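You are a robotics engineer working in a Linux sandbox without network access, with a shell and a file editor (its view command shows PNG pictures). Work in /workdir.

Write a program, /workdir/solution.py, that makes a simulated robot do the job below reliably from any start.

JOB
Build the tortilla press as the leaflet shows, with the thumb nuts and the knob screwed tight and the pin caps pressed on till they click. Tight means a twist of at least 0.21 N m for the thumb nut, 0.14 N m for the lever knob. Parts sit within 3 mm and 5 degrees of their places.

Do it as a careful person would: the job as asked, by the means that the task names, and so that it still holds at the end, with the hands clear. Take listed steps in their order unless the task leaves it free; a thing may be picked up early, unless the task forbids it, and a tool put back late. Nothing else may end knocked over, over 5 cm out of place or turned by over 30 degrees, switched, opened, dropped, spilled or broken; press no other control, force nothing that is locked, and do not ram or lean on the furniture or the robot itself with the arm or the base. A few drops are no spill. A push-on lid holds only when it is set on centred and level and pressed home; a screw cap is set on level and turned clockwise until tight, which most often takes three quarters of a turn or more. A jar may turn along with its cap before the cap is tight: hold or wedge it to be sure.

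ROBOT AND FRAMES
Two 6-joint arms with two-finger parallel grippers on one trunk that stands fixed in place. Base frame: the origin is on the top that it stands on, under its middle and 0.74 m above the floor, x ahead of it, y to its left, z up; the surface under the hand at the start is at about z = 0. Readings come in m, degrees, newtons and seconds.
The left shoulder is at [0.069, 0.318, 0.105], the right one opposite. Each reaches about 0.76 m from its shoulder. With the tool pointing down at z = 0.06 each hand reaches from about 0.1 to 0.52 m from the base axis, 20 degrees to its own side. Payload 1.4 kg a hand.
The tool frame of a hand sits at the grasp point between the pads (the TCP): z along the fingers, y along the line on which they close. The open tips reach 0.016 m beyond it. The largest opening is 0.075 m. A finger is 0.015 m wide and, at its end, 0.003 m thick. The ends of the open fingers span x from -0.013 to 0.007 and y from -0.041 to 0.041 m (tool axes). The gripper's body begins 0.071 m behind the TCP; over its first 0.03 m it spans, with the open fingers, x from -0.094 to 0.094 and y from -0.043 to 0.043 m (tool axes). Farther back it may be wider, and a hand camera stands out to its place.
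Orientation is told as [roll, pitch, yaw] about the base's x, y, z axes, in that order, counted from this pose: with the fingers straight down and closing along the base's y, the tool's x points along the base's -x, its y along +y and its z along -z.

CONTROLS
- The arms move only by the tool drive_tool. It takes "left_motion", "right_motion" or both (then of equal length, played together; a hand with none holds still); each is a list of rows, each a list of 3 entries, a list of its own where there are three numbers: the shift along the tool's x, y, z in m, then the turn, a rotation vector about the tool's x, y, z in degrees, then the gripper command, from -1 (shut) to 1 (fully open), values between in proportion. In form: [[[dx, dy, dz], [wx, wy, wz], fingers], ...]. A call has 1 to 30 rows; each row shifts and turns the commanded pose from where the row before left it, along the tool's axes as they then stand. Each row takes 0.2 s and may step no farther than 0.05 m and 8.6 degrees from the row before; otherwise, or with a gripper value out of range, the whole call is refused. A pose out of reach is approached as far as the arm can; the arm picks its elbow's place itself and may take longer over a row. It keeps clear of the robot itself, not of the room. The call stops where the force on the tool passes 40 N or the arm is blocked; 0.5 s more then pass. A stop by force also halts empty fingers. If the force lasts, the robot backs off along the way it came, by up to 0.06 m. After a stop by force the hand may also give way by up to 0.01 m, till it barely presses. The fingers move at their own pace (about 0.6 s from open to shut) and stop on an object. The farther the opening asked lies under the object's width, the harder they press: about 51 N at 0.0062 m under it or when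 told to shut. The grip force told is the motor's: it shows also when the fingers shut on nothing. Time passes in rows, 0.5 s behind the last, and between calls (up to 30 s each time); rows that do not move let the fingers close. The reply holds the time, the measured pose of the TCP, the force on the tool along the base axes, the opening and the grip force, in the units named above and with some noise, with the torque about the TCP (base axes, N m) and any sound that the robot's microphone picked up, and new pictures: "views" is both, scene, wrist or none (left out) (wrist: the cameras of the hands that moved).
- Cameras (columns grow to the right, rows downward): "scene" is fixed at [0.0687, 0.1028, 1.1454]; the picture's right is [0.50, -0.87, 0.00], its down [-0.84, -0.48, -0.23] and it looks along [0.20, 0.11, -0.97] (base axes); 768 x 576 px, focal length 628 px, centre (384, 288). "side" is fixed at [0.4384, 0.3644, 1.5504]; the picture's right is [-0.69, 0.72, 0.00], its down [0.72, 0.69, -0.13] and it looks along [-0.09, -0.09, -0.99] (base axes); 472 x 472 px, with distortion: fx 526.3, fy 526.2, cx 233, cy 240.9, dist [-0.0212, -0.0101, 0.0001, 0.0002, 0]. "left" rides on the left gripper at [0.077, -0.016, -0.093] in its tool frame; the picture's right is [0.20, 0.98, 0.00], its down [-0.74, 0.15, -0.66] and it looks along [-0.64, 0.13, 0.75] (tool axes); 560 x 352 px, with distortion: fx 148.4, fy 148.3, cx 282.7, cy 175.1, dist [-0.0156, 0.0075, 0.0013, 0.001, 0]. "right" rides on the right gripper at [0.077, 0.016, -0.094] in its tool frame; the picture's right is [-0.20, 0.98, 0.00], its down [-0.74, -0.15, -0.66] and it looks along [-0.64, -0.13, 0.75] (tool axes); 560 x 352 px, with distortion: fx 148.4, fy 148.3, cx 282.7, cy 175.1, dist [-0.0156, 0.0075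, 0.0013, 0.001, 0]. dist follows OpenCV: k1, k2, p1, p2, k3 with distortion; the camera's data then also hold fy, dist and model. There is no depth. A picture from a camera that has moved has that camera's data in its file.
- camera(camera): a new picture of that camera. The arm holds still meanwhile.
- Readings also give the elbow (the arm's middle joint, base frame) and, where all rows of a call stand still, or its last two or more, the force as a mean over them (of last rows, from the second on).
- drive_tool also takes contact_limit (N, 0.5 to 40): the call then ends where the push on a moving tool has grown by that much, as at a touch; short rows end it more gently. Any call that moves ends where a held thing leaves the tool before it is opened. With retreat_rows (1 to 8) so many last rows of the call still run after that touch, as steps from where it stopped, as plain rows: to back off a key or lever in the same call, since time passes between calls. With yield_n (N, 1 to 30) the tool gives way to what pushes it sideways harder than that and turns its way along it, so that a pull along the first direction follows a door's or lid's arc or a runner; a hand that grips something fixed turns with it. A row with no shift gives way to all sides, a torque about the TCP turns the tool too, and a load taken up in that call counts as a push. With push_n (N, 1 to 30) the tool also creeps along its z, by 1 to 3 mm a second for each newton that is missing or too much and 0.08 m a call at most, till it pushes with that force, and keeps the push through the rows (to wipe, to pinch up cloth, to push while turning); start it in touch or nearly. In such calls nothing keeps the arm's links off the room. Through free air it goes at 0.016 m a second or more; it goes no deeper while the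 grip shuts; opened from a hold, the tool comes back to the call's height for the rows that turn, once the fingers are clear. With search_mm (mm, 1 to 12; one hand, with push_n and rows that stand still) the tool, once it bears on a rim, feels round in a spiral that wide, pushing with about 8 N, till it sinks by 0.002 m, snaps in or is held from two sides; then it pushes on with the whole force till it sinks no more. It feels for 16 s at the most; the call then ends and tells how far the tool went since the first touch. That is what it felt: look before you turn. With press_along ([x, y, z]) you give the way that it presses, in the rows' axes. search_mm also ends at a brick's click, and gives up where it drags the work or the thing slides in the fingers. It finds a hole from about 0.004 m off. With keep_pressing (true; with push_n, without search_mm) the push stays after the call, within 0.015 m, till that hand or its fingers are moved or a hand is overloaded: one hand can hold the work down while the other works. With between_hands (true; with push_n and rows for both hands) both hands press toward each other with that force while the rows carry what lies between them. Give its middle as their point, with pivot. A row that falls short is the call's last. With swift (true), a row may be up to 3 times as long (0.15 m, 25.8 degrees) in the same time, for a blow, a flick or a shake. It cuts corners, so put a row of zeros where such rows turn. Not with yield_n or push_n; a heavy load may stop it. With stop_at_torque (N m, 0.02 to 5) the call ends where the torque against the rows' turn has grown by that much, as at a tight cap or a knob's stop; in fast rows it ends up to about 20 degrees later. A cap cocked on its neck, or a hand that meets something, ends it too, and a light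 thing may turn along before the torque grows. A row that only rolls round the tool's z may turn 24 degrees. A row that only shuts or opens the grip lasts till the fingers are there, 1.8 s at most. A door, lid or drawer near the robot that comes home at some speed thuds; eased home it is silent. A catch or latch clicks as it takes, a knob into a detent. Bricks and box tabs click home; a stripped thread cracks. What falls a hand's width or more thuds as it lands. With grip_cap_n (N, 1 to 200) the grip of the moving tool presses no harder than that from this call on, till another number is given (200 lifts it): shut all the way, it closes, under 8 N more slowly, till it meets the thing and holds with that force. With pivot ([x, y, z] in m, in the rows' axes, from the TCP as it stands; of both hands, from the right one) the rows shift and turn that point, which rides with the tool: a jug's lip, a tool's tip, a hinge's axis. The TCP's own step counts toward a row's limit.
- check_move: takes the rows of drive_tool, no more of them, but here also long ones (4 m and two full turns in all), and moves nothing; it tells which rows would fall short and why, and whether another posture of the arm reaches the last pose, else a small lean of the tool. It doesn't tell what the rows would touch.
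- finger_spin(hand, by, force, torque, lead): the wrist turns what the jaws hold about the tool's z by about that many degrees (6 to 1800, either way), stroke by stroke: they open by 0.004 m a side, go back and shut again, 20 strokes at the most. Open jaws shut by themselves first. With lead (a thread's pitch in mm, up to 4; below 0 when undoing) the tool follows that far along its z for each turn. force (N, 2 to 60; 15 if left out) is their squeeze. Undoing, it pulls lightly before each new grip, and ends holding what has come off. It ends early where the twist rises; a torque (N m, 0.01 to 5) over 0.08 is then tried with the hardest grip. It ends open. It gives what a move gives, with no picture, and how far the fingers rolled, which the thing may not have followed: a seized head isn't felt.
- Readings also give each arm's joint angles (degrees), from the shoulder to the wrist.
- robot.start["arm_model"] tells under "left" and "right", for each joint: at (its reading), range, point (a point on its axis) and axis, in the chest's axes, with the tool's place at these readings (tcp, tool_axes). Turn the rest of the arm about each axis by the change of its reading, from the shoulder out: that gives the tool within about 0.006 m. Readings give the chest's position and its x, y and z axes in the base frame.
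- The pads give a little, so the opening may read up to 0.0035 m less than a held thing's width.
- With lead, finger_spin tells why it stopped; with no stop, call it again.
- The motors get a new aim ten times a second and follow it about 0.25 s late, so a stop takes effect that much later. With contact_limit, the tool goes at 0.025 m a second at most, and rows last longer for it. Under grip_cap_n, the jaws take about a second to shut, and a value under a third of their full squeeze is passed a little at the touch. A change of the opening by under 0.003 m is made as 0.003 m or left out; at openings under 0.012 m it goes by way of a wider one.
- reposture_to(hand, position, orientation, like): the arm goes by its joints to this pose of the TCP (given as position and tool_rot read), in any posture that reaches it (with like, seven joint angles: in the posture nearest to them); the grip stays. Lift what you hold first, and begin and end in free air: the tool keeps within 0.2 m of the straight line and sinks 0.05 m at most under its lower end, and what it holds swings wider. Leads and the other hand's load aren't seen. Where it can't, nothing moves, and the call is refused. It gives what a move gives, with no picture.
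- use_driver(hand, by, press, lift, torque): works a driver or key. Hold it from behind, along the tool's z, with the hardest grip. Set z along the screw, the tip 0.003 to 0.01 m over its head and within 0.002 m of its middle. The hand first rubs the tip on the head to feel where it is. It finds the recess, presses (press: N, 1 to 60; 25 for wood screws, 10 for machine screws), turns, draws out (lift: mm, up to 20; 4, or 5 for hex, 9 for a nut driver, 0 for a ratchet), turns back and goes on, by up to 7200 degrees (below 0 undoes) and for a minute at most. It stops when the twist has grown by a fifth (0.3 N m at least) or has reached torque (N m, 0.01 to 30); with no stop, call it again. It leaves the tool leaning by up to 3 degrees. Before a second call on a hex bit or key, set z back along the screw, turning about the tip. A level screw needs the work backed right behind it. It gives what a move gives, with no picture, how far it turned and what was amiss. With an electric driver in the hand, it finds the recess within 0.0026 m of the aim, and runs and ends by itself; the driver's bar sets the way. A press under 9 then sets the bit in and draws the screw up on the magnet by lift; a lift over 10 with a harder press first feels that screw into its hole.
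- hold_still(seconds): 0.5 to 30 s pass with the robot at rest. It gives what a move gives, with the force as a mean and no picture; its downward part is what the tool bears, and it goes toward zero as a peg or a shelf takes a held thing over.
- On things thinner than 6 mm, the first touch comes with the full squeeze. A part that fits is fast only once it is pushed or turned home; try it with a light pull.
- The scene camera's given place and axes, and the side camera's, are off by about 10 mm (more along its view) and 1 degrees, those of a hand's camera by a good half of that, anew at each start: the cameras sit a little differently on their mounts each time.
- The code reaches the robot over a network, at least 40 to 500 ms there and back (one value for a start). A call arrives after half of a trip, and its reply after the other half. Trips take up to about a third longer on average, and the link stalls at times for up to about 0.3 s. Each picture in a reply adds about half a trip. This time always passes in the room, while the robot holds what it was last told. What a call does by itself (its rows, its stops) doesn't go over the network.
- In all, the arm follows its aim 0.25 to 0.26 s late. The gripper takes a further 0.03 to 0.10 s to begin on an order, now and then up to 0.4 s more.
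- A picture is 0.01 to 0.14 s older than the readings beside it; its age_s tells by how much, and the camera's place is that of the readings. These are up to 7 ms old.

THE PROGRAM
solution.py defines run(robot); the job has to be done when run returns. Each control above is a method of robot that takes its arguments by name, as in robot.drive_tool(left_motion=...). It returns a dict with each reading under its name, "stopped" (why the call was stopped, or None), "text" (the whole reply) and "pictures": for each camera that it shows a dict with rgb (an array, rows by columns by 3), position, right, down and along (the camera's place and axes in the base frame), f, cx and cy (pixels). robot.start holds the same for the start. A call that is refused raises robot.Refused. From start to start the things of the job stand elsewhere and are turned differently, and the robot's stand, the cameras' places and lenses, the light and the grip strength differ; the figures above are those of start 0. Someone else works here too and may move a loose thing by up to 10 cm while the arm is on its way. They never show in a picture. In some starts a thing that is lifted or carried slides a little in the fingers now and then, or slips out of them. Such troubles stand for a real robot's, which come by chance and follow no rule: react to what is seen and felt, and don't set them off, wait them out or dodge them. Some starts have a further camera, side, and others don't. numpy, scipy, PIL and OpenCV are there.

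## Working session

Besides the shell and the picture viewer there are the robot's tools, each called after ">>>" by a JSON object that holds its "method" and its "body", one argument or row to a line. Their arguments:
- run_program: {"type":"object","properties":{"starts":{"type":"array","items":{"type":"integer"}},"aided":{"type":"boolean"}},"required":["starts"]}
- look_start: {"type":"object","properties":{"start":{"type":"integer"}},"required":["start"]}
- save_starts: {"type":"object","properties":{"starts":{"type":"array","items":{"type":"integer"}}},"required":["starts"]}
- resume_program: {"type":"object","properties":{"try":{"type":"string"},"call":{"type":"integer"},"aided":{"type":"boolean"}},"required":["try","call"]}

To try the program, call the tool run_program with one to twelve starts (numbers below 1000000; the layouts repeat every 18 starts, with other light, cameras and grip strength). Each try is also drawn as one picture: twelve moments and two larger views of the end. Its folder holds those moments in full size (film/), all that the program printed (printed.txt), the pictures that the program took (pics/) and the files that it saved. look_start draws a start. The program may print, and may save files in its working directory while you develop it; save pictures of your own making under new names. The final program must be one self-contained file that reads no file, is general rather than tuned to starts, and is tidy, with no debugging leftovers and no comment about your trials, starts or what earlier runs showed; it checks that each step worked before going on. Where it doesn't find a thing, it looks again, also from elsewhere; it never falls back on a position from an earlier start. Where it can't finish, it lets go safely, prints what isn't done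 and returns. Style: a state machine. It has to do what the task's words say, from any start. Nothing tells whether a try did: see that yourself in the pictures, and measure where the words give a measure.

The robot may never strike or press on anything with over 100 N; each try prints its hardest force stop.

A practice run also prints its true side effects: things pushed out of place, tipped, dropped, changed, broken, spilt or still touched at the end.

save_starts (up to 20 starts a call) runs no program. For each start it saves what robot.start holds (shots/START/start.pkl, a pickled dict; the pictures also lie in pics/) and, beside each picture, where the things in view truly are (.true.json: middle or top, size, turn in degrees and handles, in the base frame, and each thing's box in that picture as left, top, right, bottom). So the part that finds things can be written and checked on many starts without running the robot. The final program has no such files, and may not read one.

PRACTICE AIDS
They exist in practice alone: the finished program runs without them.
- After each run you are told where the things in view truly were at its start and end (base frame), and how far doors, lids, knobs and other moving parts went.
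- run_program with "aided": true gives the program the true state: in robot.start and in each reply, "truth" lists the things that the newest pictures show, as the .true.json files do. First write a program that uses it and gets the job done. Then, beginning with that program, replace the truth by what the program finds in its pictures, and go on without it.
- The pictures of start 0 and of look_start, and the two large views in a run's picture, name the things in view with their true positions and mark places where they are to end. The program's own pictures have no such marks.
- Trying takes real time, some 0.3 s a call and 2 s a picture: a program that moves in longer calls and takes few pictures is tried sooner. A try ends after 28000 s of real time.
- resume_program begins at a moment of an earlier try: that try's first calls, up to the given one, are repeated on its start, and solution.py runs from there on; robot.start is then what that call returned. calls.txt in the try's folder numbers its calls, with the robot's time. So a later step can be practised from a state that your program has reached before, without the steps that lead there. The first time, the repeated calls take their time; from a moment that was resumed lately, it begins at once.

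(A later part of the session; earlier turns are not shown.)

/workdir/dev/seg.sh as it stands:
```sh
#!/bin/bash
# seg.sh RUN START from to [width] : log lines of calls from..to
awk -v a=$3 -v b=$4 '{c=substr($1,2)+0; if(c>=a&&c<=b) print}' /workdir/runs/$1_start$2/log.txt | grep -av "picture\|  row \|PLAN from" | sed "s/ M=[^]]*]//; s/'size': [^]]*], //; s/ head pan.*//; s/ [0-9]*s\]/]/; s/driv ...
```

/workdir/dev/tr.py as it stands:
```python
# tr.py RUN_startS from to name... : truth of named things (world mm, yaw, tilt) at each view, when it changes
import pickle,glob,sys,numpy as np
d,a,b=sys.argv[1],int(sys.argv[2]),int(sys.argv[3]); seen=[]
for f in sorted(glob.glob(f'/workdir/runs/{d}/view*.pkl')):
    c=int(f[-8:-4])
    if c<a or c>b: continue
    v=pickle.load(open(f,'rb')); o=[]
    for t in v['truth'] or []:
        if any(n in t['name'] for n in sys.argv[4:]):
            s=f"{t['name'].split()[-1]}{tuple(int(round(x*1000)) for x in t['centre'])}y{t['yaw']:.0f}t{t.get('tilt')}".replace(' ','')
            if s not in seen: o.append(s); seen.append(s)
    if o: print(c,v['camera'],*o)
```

View /workdir/runs/039_start65/ov0625_560.jpg

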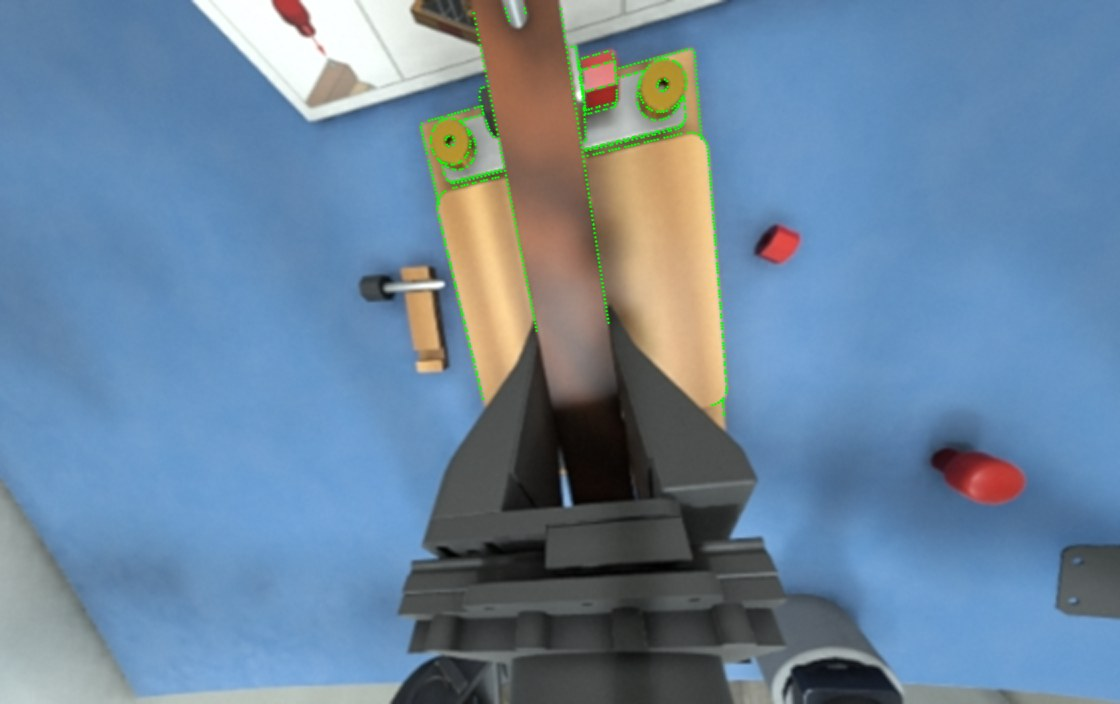

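```bash
cd /workdir; bash dev/seg.sh 039 70 858 900 190 | grep -av "see base"; python dev/tr.py 039_start70 740 916 pin cap | cut -c1-200
```

```text
[858] l n=28 p=[488.9 9.24 80.5 ] lag=[1.07 0.88 1.83] dq=[0.06 -0.09 -0.22 -0.1 0.29 -0.62] F=[3.9, -0.8, 0.9] w=34.9/0.1 
[859] see pin OK 0.61/44 d [0.4 2.2 -0.1 -0.1 -0.7 -0.2] sd [0.37 1.96 0.33 0.8 3.69 0.76] 0.04s
[860] l n=14 p=[487.97 3.21 74.5 ] lag=[-0.71 0.1 -1.27] dq=[-0.04 0.17 0.08 -0.27 -0.04 0.19] F=[0.3, -0.4, 0.4] w=34.9/0.1 
[861] see pin OK 0.66/51 d [0.6 -0.2 -0.2 0. 0.3 0.1] sd [0.37 1.52 0.3 0.78 2.83 0.75] 0.04s
[862] l n=4 p=[492.44 -18.02 66.17] lag=[-0.94 1.9 0.36] dq=[0.27 -0.06 0.44 -0.4 -0.7 0.32] F=[-5.9, 1.5, 1.0] w=34.9/0.1 
[863] l n=14 p=[493.48 -22.88 64.62] lag=[-0.34 -0.29 0.08] dq=[-0.07 0.17 -0.13 0.06 -0.05 -0.13] F=[0.5, -0.3, -0.5] w=34.9/0.0 
[864] l n=2 p=[493.54 -22.78 64.61] lag=[0.23 0.34 0.02] dq=[-0.03 0.15 -0.09 0.01 -0. -0.17] F=[-0.2, 0.2, 0.3] w=22.1/53.0 {grip_cap_n: 200} 
[865] r n=11 p=[484.1 -130.53 71.12] lag=[-1.03 -0.37 0.87] dq=[-0.06 -0.28 0.39 0.01 0.15 0.28] F=[-3.2, -0.8, 0.8] w=21.2/52.9 
[866] see hinge OK 0.23/81 d [0. 0.1 0.1 -0. -0. 0. ] sd [0.2 0.45 0.2 0.11 0.1 0.13] 0.03s
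[866] see pin OK 0.42/38 d [-0.2 0.5 0.2 0.1 -0.4 0.2] sd [0.32 1.17 0.28 0.77 2.5 0.73] 0.03s
[866] see cap NO - - - d [0. 0. 0. 0. 0. 0.] sd [0.78 0.84 0.82 1.44 0.69 0.68] 0.02s
[867] see hinge OK 0.45/132 d [0.1 0.1 0.1 -0. -0. 0. ] sd [0.18 0.2 0.26 0.1 0.12 0.09] 0.04s
[867] see pin NO 0.15/69 d [-0.1 0.5 -0. 0.1 -0.1 -0. ] sd [0.34 1.19 0.36 0.77 2.5 0.73] 0.03s
[867] see cap OK 0.42/67 0.42/68 0.42/68 d [-0. -0.1 0. -0.1 0. -0. ] sd [0.22 0.28 0.63 1.4 0.67 0.63] 0.12s
[868] r n=14 p=[485.14 -129.52 69.55] lag=[-0.03 -0.23 -0.66] dq=[0. 0.06 0.16 -0.08 -0.06 0.01] F=[-1.8, -0.1, -0.6] w=21.2/53.1 
[869] r n=14 p=[484.93 -128.71 70.71] lag=[-0.23 0.57 0.54] dq=[0.06 0.1 -0.06 0.23 0.04 -0.16] F=[-0.7, 0.3, 0.3] w=21.2/53.1 
[870] see hinge OK 0.23/84 d [-0. 0. 0. -0. -0. 0.] sd [0.16 0.32 0.17 0.1 0.1 0.1 ] 0.04s
[870] see pin OK 0.41/38 d [-0.1 0.1 0.1 0. -0.2 0.1] sd [0.29 1.01 0.27 0.76 2.24 0.72] 0.03s
[870] see cap NO - - - d [0. 0. 0. 0. 0. 0.] sd [0.45 0.72 0.71 1.41 0.67 0.64] 0.01s
[871] see hinge OK 0.45/131 d [0. 0.1 0. -0. -0. 0. ] sd [0.17 0.19 0.23 0.09 0.11 0.08] 0.05s
[871] see pin NO 0.15/73 d [-0.1 1.2 0. -0.1 -0.1 0.2] sd [0.32 1.04 0.34 0.76 2.24 0.72] 0.03s
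[871] see cap OK 0.40/68 0.40/68 0.40/71 d [-0. -0. 0.1 -0. 0.1 0. ] sd [0.2 0.27 0.61 1.38 0.66 0.61] 0.13s
[872] r n=14 p=[486.01 -128.11 71.05] lag=[0.9 0.97 0.89] dq=[0.22 0.06 -0.2 0.13 -0.14 0.21] F=[2.8, 0.2, -1.0] w=21.2/53.1 
[873] r n=14 p=[484.2 -128.27 69.4 ] lag=[-0.4 -0.43 -0.71] dq=[0.1 0.07 0.07 -0.04 0. 0.25] F=[1.0, 0.2, -0.4] w=21.2/53.2 
[874] r n=14 p=[484.55 -128.7 69.88] lag=[-0.41 0.07 -0.21] dq=[0.15 0.13 -0.16 0.37 -0.12 -0.01] F=[-0.9, -0.3, -0.9] w=21.2/52.7 
[875] see hinge OK 0.22/82 d [-0. 0. 0. -0. -0. 0.] sd [0.14 0.28 0.16 0.09 0.09 0.09] 0.04s
[875] see pin OK 0.43/36 d [-0. -0. 0. -0. -0.3 0. ] sd [0.28 0.92 0.26 0.76 2.07 0.72] 0.03s
[875] see cap NO - - - d [0. 0. 0. 0. 0. 0.] sd [0.47 0.75 0.7 1.38 0.66 0.62] 0.02s
[876] see hinge OK 0.46/135 d [0.1 0.1 0.1 -0. -0. 0. ] sd [0.17 0.19 0.23 0.09 0.11 0.08] 0.05s
[876] see pin NO 0.16/68 d [-0.1 0.5 -0. -0. -0.1 0. ] sd [0.32 0.95 0.33 0.76 2.07 0.72] 0.03s
[876] see cap OK 0.43/67 0.43/68 0.44/71 d [0. -0. 0.1 -0.1 0. -0.1] sd [0.2 0.26 0.6 1.36 0.65 0.59] 0.13s
[876] WORK 21.7 [-0.44 -21.73 -0.23 -0.23 0.07 0.17]
[877] r n=10 p=[488.11 -125.46 68.19] lag=[1.6 -7.04 -1.97] dq=[-0.52 0.03 -0.26 1.06 -1.2 0.06] F=[-0.6, -2.0, 0.1] w=21.2/53.3 
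[877] WORK 17.7 [2.05 -17.67 -2.69 -1.36 0.35 -0.88]
[878] r n=10 p=[484.05 -126.43 67.99] lag=[0.27 0.38 -0.73] dq=[0.23 0.13 0.05 -0.07 -0.22 0.25] F=[-0.8, 0.0, -0.8] w=21.2/52.9 
[878] WORK 18.8 [-0.74 -18.78 -0.58 -0.02 -0.06 0.09]
[879] r n=10 p=[487.43 -125.32 65.79] lag=[1.15 -9.06 -3.02] dq=[-0.83 -0.01 0.1 0.84 -1.03 -0.14] F=[-0.6, -2.5, -0.2] w=21.2/53.0 
[879] WORK 17.6 [1.97 -17.57 -3.74 -1.32 0.36 -1.11]
[880] r n=10 p=[484.42 -126.78 72.32] lag=[0.19 -0.03 0.05] dq=[0.16 0.22 -0.39 0.61 -0.2 -0.16] F=[-1.4, 0.0, -0.7] w=21.2/53.2 
[880] WORK 19.1 [-0.65 -19.1 0.15 -0.08 0.02 0.39]
[881] r n=10 p=[488.71 -118.22 74.07] lag=[2.01 -1.74 1.77] dq=[-0.13 0.06 -0.33 0.21 -0.03 0.03] F=[4.3, -0.7, 0.2] w=21.2/53.0 
[881] WORK 10.2 [3.42 -10.21 0.94 0. -0.31 -0.48]
[882] r n=10 p=[488.73 -107.91 72.83] lag=[1.96 -1.89 0.54] dq=[-0.13 0.17 -0.27 0.17 -0.13 0.02] F=[0.7, -0.9, 0.7] w=21.2/53.5 
[882] WORK -0.1 [2.23 0.06 -0.03 -0.06 -0.22 -0.27]
[882] SHORT -0.1
[883] see cap NO - - - d [0. 0. 0. 0. 0. 0.] sd [0.61 0.87 0.73 1.36 0.66 0.61] 0.02s
[884] see cap OK 0.52/54 0.54/62 0.55/66 d [0. 0. 0.1 0. 0. 0. ] sd [0.19 0.25 0.59 1.35 0.64 0.57] 0.15s
[884] SITS insert True 3.6 [2.61 -0.16 2.49 -0.05 -0.18 -0.25]
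[885] l n=6 p=[491.76 -25.82 65.56] lag=[10.87 15.9 -10.08] dq=[1.21 0.21 0.32 1.46 3.03 0.09] F=[1.1, 2.6, -0.2] w=22.1/53.3 r n=6 p=[488.02 -107.25 73.28] lag=[4.26 -16.74 -10.82] dq=[-1.2
[886] l n=6 p=[491.22 -28.2 66.41] lag=[24.53 31.16 -20.27] dq=[2.59 0.4 0.41 3.18 6.24 0.09] F=[1.6, 5.9, -1.1] w=22.1/52.6 r n=6 p=[487.31 -105.63 73.64] lag=[9.77 -31.94 -21.86] dq=[-2.49
[887] l n=6 p=[490.9 -29.69 66.75] lag=[33.26 39.62 -26.5 ] dq=[3.41 0.51 0.71 3.7 8.14 0.05] F=[3.1, 8.5, -0.8] w=22.1/52.7 r n=6 p=[486.81 -104.9 73.7 ] lag=[13.52 -40.89 -28.76] dq=[-3.33
[888] l n=6 p=[490.44 -30.68 67.02] lag=[39.08 44.99 -30.6 ] dq=[3.96 0.57 0.88 4.15 9.38 -0.05] F=[2.2, 10.5, -0.6] w=22.1/52.8 r n=6 p=[486.5 -104.39 73.88] lag=[16.28 -46.63 -33.27] dq=[-
[889] l n=6 p=[490.22 -31.67 67.46] lag=[45.26 50.13 -34.48] dq=[4.5 0.6 1.24 4.22 10.69 -0.05] F=[4.7, 11.6, -0.9] w=22.1/52.9 r n=6 p=[485.98 -103.81 74.31] lag=[19.19 -52.6 -37.51] dq=[-4
[890] l n=6 p=[490.14 -32.48 67.74] lag=[51.81 55.24 -38.53] dq=[5.06 0.67 1.33 4.84 12. 0.08] F=[3.0, 13.8, -2.2] w=22.1/52.9 r n=6 p=[485.72 -103.61 74.4 ] lag=[22.17 -58.02 -42.17] dq=[-5
[891] l n=6 p=[489.9 -33.28 68.11] lag=[58.32 60.13 -42.45] dq=[5.68 0.76 1.51 5.17 13.11 -0.1 ] F=[4.7, 14.6, -0.3] w=22.1/53.2 r n=6 p=[485.45 -103.05 74.47] lag=[25.5 -63.36 -46.86] dq=[-
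[892] l n=10 p=[492.75 -26.16 65.01] lag=[-0. -1.9 0.5] dq=[-0.09 0.47 -0.37 -0.24 -0.66 0.2 ] F=[0.5, -0.7, -0.1] w=22.1/53.1 r n=10 p=[487.17 -107.2 72.36] lag=[-0.91 -0.7 -0.5 ] dq=[-0.09
[893] l n=4 p=[492.86 -26.14 64.77] lag=[-0.2 -0.3 -0.2] dq=[-0.11 0.18 0.14 -0.51 -0.01 -0.21] F=[-0.5, 0.5, -0.8] w=30.1/0.0 
[894] l n=6 p=[487.79 4.07 76.69] lag=[0.96 -1.25 -1.66] dq=[-0.18 0.58 -0.05 -0.84 0.14 -0.62] F=[0.1, -0.9, -0.1] w=30.1/0.2 
[895] r n=4 p=[488.57 -107.73 73.42] lag=[1.3 -0.7 1. ] dq=[-0.01 0.07 -0.16 -0.03 0.14 0.17] F=[-0.1, 0.2, 0.2] w=29.2/0.0 
[896] r n=6 p=[480.47 -128.21 95.31] lag=[1.14 -0.35 -5.1 ] dq=[0.14 0.99 -0.48 0.39 -0.24 -0.07] F=[-1.9, 1.2, -1.3] w=29.2/0.1 
[897] see cap NO - d [0. 0. 0. 0. 0. 0.] sd [1.17 1.37 1.02 1.44 0.82 0.79] 0.02s
[898] see cap OK 0.22/48 d [-0.2 -0.6 -0.2 -0. -0.2 -0.1] sd [0.39 0.75 0.94 1.44 0.8 0.77] 0.03s
[898] SITS check_seat True 2.6 [0.83 0.75 2.23 0.4 0.04 -0.11]
[899] hold_still {seconds: 0.5} 
[899] CHECKPOINT fit done=8
[899] STATE press hinge cap
[900] r n=24 p=[104.89 -528.75 313. ] lag=[0.92 -1.34 -0.32] dq=[0.27 0.19 -0.02 -0.08 -0.11 0.58] F=[1.0, -1.7, 0.7] w=29.2/0.0 
740 right pin(335,170,11)y16t90 pin(480,-74,62)y1t91 cap(318,-244,11)y-36t90 cap(372,-209,11)y-14t90
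744 right pin(480,-74,62)y-11t88
758 right cap(372,-208,44)y177t90
760 left cap(372,-209,44)y178t90
762 left cap(372,-209,44)y179t90
769 left pin(480,-74,62)y-12t88 cap(475,-127,65)y175t90
774 left cap(475,-125,61)y176t90
779 left cap(477,-126,63)y176t90
782 left cap(475,-126,62)y177t90
787 left pin(480,-73,62)y-12t88 cap(477,-106,63)y178t89
790 left cap(474,-123,58)y174t90
794 left cap(474,-126,57)y176t90
799 left cap(473,-124,58)y176t90
802 left cap(474,-125,58)y177t90
810 left pin(481,-63,61)y-11t88 cap(478,-107,56)y180t89
824 left pin(481,-62,61)y-12t88 cap(476,-107,41)y-29t90
837 right pin(481,-62,61)y-13t88 cap(476,-107,41)y-31t90
847 scene pin(481,-62,61)y-14t88 cap(474,-107,41)y-31t90
857 right cap(318,-243,45)y36t90
859 left cap(318,-244,45)y-7t90
861 left cap(318,-244,45)y-9t90
866 left cap(474,-126,63)y-4t90
870 left cap(475,-124,62)y-4t90 cap(474,-105,41)y-31t90
875 left cap(475,-125,61)y-5t90
883 left cap(479,-104,64)y-4t90 cap(473,-104,41)y0t90
884 right cap(473,-104,41)y-2t90
897 left pin(481,-64,62)y-13t88 cap(521,-84,9)y-10t0 cap(471,-104,41)y-37t90
910 right pin(481,-64,62)y-12t88
```

```bash
cd /workdir; bash dev/seg.sh 039 62 34 50 200 | grep -av "see "; python dev/tr.py 039_start62 30 60 "lever bracket"; python - <<'E'
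import pickle,glob
for f in sorted(glob.glob('/workdir/runs/039_start62/view00[34]*.pkl')):
    v=pickle.load(open(f,'rb'))
    print(f[-8:],[(k,(T[:3,3]*1000).round(1),T[:2,1].round(2)) for k,T,p in v['things'] if k=='fork'])
E
grep -a "  row " runs/039_start62/log.txt | head -8
```

```text
[34] SCAN found [] missing [] 1.4s
[34] MOVE left 0.24 [90.31 115.48 45.85] way [0. 0. 1.] grip [-0. 0. 77. 0. 180. 0.] 1.5s
[34] STATE fetch lever bracket
[35] r n=9 p=[281.89 -345.91 332.7 ] lag=[0.14 -1.22 -0.02] dq=[0.21 -0.14 0.21 -0.27 -0.77 0.3 ] F=[-0.9, 1.7, -3.9] w=75.0/0.0 
[36] l n=27 p=[90.93 116.57 112.42] lag=[-0.05 0.92 0.4 ] dq=[0.3 -0.05 -0.01 0.24 -0.19 0.15] F=[2.0, -1.0, 1.3] w=51.0/0.1 
[38] l n=14 p=[91.55 114.94 105.3 ] lag=[1.14 -0.59 0.19] dq=[0.24 0.13 -0.14 -0.12 -0. 0.38] F=[0.2, -0.3, -0.5] w=51.0/0.1 
[40] l n=4 p=[89.77 117.03 81.11] lag=[-0.74 1.46 0.97] dq=[0.21 -0.12 -0.16 0.35 -0.04 0.44] F=[0.6, -0.8, 0.3] w=51.0/0.1 
[41] l n=14 p=[90.24 116.21 76.43] lag=[0.04 0.68 -0.64] dq=[0.35 0.2 -0. -0.05 -0.05 0.26] F=[0.0, -0.4, -0.2] w=51.0/0.0 
[42] l n=2 p=[90.62 115.89 76.45] lag=[0.51 -0.16 -0.13] dq=[0.39 0.18 -0.01 -0.14 0.03 0.19] F=[-0.4, 0.4, -0.3] w=37.4/59.0 {grip_cap_n: 200} 
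[43] l n=6 p=[90.71 116.96 107.53] lag=[0.16 1.29 -3.95] dq=[0.5 0.76 1.26 -0.96 0.85 0.44] F=[-0.8, -0.1, -11.6] w=37.4/59.0 
[44] STATE fit lever bracket
[45] l n=14 p=[95.25 117.11 114.49] lag=[-132.06 -130.74 -8.31] dq=[-52.91 -8.71 8.76 -0.49 0.58 -65.83] F=[0.1, -0.6, -2.5] w=37.4/59.3 stopped in row 5 (left hand): the force on the tool passed its 
[45] TROUBLE the left arm did not get through: stopped in row 5 (left hand): the force on the tool passed its limit at 40 N (the readings are from after the stop); the commanded pose is now the measur
[45] STATE recover lever bracket
[46] l n=2 p=[95.09 117.53 114.48] lag=[-3.05 -1.1 4.03] dq=[-0.05 -0.02 0.02 0.1 0.02 -0.05] F=[0.3, -0.8, -3.8] w=37.4/59.2 
[48] SCAN found [] missing [] 1.1s
[48] STATE set_down lever bracket
[49] reposture_to l n=0 p=[95.04 115.86 113.91] lag=[-2.26 -2.83 3.08] dq=[-0.33 0.25 -0.03 -0.22 -0.01 -0.13] F=[-0.4, 1.6, -3.2] w=37.4/59.1 
[50] l n=19 p=[129.7 94.97 100.05] lag=[-0.09 2.9 -0.08] dq=[0.13 0.15 0.79 -0.46 -0. -0.35] F=[0.3, 1.9, -4.4] w=37.4/58.6 
30 right bracket(86,119,46)y-77t0
44 left bracket(86,120,76)y-77t0
47 left bracket(90,120,79)y-77t1
51 left bracket(126,99,65)y173t1
56 left bracket(124,96,46)y172t0
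0030.pkl [('fork', array([ 91. , 115.7,   0. ]), array([-0.21,  0.98]))]
0032.pkl [('fork', array([ 91. , 115.5,   0. ]), array([-0.21,  0.98]))]
0034.pkl [('fork', array([ 91. , 115.6,   0. ]), array([-0.21,  0.98]))]
0037.pkl [('fork', array([ 90.3, 115.5,   0. ]), array([-0.21,  0.98]))]
0039.pkl [('fork', array([9.040e+01, 1.155e+02, 1.000e-01]), array([-0.21,  0.98]))]
0044.pkl [('fork', array([ 90.2, 117.6,  31.2]), array([-0.22,  0.98]))]
0047.pkl [('fork', array([ 96. , 118.5,  38.4]), array([-0.22,  0.98]))]
0048.pkl [('fork', array([ 93.2, 118. ,  34.4]), array([-0.22,  0.98]))]
[45 116s]   row 1 [-64.8 -19.3  32.6  78.3  -1.9 -79.4] [ 88. 125. 118.]
[45 116s]   row 2 [-64.6 -19.9  29.2  80.9  -2.1 -79.2] [ 90. 123. 135.]
[45 116s]   row 3 [-64.3 -20.5  25.7  83.5  -2.3 -79.1] [ 91. 122. 151.]
[45 116s]   row 4 [-64.1 -21.1  22.3  86.1  -2.5 -78.9] [ 91. 121. 168.]
[45 116s]   row 5 [-56.1 -19.7  20.7  86.2  -2.3 -69. ] [117. 130. 170.]
[45 116s]   row 6 [-51.5 -18.6  21.4  85.5  -2.1 -63.2] [131. 138. 164.]
[45 116s]   row 7 [-46.9 -17.6  22.   84.8  -1.9 -57.5] [144. 148. 158.]
[45 116s]   row 8 [-42.3 -16.5  22.7  84.1  -1.7 -51.7] [157. 159. 152.]
```

```bash
cd /workdir; bash dev/seg.sh 039 63 633 660 210 | grep -av "see \(base\|leaflet\|rest\)" | head -70
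```

```text
[633] see lever OK 0.77/211 d [0. 0. -0. 0. -0. 0.] sd [0.26 0.44 0.33 0.07 0.07 0.1 ] 0.05s
[633] see pad OK 0.71/72 d [-0. -0. -0. -0. 0. 0.] sd [0.39 0.15 0.31 0.07 0.07 0.21] 0.04s
[633] see pin OK 0.49/54 d [-0. -0. -0. 0. 0. -0.] sd [0.34 0.18 0.35 0.07 0.08 0.28] 0.04s
[633] SCAN found [] missing [] 0.9s
[633] MOVE left 0.33 [344.39 -164.56 8.92] way [-0.16 0.26 0.95] grip [3. 0. 21. -178. 0. 28.] 1.2s
[633] STATE fetch wear pad
[634] r n=24 p=[174.42 -497.77 317.29] lag=[3.91 -1.12 3.58] dq=[-0.01 -0.14 0.04 -0.74 0.11 -0.35] F=[1.8, -0.5, 2.4] w=75.0/0.0 
[635] l n=10 p=[338.43 -155.04 53.39] lag=[1.4 -2.77 0.52] dq=[0.08 -1.1 2.21 -1.89 -0.27 0.29] F=[-3.2, 5.7, -1.9] w=41.6/0.0 
[636] see lever OK 0.22/268 d [-0.1 -0.8 -2.9 -0.4 0.2 -0. ] sd [0.71 0.55 0.34 0.12 0.13 0.16] 0.04s
[636] FORGET lever [326.36 -365.8 16.67]
[636] see pad MOVED 0.08/164 0.12/163 0.21/161 d [-11.9 2.4 0. -0. -0. -0.3] sd [0.7 0.32 0.52 0.21 0.21 0.71] 0.13s
[636] see knob NO 0.00/49 d [0. -0. 0. 0. 0. 0.] sd [0.56 0.55 0.46 0.11 0.14 0.27] 0.02s
[636] FORGET knob [428.95 -171.48 17.04]
[636] see cap NO 0.01/142 d [-0.5 -0. -0.3 -0. 0. -0.1] sd [0.57 0.48 0.53 0.26 0.27 0.77] 0.03s
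[636] FORGET cap [340.62 -55.26 11.31]
[637] see pad OK 0.44/158 d [0.8 -0.3 0.4 -0. -0.1 0.3] sd [0.62 0.21 0.44 0.21 0.2 0.38] 0.04s
[637] SCAN found [(cap, [342.0, -62.0])] missing [lever, knob] 0.6s
[637] STATE choose wear pad
[638] see pin OK 0.48/56 d [-0. 0. -0. 0. 0. -0.] sd [0.33 0.18 0.34 0.07 0.08 0.27] 0.04s
[638] SCAN found [(lever, [296.0, -375.0])] missing [knob] 1.4s
[638] MOVE left 0.47 [348.35 -175.08 9.12] way [0. 0. 1.] grip [5. -0. 20. -175. -0. 42.] 1.7s
[638] STATE fetch wear pad
[639] l n=3 p=[347.39 -172.77 56.85] lag=[1.51 -1.57 2.05] dq=[0.17 0.52 -1.38 1. -0.33 0.18] F=[3.6, -6.5, 2.1] w=41.6/0.0 
[640] see lever OK 0.54/337 d [0.2 0.1 -0.4 0.1 0.1 0.2] sd [3.41 0.74 0.3 0.12 0.12 0.36] 0.06s
[640] see pad MOVED 0.45/212 0.45/211 0.77/242 d [12.1 0. -0.5 0. 0. -0. ] sd [0.38 0.19 0.36 0.25 0.22 0.26] 0.21s
[640] see cap NO 0.19/76 d [-2. -0.2 -0.8 -0.1 0.1 0.2] sd [0.66 0.5 0.46 0.11 0.13 0.72] 0.03s
[640] STATE choose wear pad
[641] see lever OK 0.75/198 d [-0.7 -0. -0. 0. -0. -0. ] sd [2.2 0.57 0.36 0.07 0.07 0.27] 0.04s
[641] see pin OK 0.49/56 d [-0. 0. -0. 0. 0. -0.] sd [0.33 0.18 0.34 0.07 0.07 0.27] 0.04s
[641] SCAN found [] missing [knob] 0.8s
[641] MOVE left 0.33 [341.97 -164.87 8.84] way [-0.16 0.26 0.95] grip [3. -0. 21. -178. 0. 28.] 1.2s
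[641] STATE fetch wear pad
[642] l n=3 p=[334.23 -152.48 51.81] lag=[0.34 0.82 -1.73] dq=[0.15 -0.41 1.1 -0.23 -0.18 0.19] F=[-5.2, 10.1, -3.2] w=41.6/0.2 
[643] see lever NO 0.15/277 d [0.1 0.8 3.4 0.4 -0.2 0.1] sd [2.35 0.68 0.66 0.14 0.14 0.29] 0.04s
[643] see pad MOVED 0.31/190 0.31/192 0.46/176 d [-12.8 -1. 0.8 0. -0.1 -0.5] sd [0.65 0.25 0.58 0.31 0.28 0.45] 0.16s
[643] see cap OK 0.27/133 d [-1.7 -0.7 -0.3 -0. 0. 0.3] sd [0.35 0.17 0.45 0.14 0.14 0.6 ] 0.03s
[643] STATE choose wear pad
[644] see lever OK 0.75/198 d [0.2 0. -0. 0. 0. -0. ] sd [1.97 0.54 0.35 0.07 0.07 0.23] 0.05s
[644] see pin OK 0.49/58 d [-0. 0. -0. 0. 0. -0.] sd [0.33 0.18 0.34 0.07 0.07 0.26] 0.04s
[644] SCAN found [] missing [knob] 0.8s
[644] MOVE left 0.46 [350.72 -174.85 9.27] way [0. 0. 1.] grip [5. -0. 20. -175. -0. 42.] 1.1s
[644] STATE fetch wear pad
[645] l n=3 p=[348.36 -173.48 57.41] lag=[1.27 -1.61 2.43] dq=[-0.01 0.09 -0.59 0.37 0.26 0.04] F=[5.2, -8.8, 3.4] w=41.6/0.0 
[646] see lever NO 0.14/331 d [-0.3 -0.8 -2.6 -0.3 0.2 -0.1] sd [2.12 0.68 0.69 0.14 0.14 0.26] 0.05s
[646] see pad MOVED 0.24/214 0.26/223 0.54/273 d [20.1 1.3 -3.5 -0.1 0.3 0.8] sd [0.38 0.22 0.51 0.32 0.3 0.28] 0.17s
[646] STATE choose wear pad
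[647] see lever OK 0.75/197 d [-0.3 0. -0. 0. -0. -0. ] sd [1.7 0.53 0.35 0.07 0.07 0.21] 0.04s
[647] see pin OK 0.49/58 d [-0. 0. -0. 0. 0. -0.] sd [0.32 0.18 0.33 0.07 0.07 0.26] 0.04s
[647] SCAN found [] missing [knob] 0.9s
[647] MOVE left 0.41 [339.11 -158.45 7.1 ] way [0. 0. 1.] grip [3. -0. 21. -178. 0. 28.] 1.2s
[647] STATE fetch wear pad
[648] l n=3 p=[337.39 -158.03 55.45] lag=[0.19 -2.2 3.14] dq=[0.01 -2.28 3.95 -2.72 -0.27 0.22] F=[1.5, -1.3, -0.4] w=41.6/0.1 
[649] see lever NO 0.20/295 d [1.5 -0.1 -0.3 -0. 0. -0. ] sd [1.83 0.66 0.71 0.14 0.14 0.24] 0.05s
[649] FORGET lever [296.86 -374.75 16.68]
[649] see pad MOVED 0.17/222 0.18/219 0.31/184 d [-15.2 0.1 0. -0.1 -0. -0.1] sd [0.74 0.25 0.68 0.35 0.35 0.51] 0.19s
[649] see cap NO 0.02/137 d [-0.6 -0. -0.2 -0. 0. 0. ] sd [0.62 0.51 0.52 0.14 0.14 0.61] 0.03s
[649] FORGET cap [341.69 -62.42 11.14]
[650] see pad OK 0.38/183 d [-0.8 -0. 0.6 -0.1 0.2 -0.2] sd [0.61 0.19 0.63 0.34 0.34 0.32] 0.03s
[650] SCAN found [(cap, [344.0, -61.0])] missing [knob, lever] 0.6s
[650] STATE choose wear pad
[651] see pin OK 0.49/58 d [-0. 0. -0. 0. 0. -0.] sd [0.32 0.18 0.33 0.07 0.07 0.25] 0.04s
[651] SCAN found [(lever, [291.0, -376.0])] missing [knob] 1.2s
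[651] MOVE left 0.7 [347.29 -171.64 7.22] way [0. 0. 1.] grip [5. -0. 20. -175. -0. 42.] 1.6s
[651] STATE fetch wear pad
[652] l n=3 p=[343.73 -166.21 48.1 ] lag=[-2.4 0.51 -5.92] dq=[-0.1 0.9 -0.76 1.35 -0.2 0.17] F=[4.4, -8.3, 2.7] w=41.6/0.0 
[653] see lever OK 0.25/327 d [0.4 0.7 -1.7 0.2 -0. 0.1] sd [3.15 0.72 0.35 0.12 0.13 0.39] 0.05s
[653] FORGET lever [291.77 -376.11 16.65]
[653] see pad NO 0.19/201 0.21/219 0.21/214 d [-0. -0.2 -0. -0. 0. 0.1] sd [0.78 0.62 0.64 0.34 0.34 0.35] 0.17s
[653] see cap NO 0.00/144 d [0. 0. 0. 0. 0. 0.] sd [0.7 0.56 0.5 0.12 0.13 0.74] 0.04s
[653] FORGET cap [343.63 -60.77 11.19]
```

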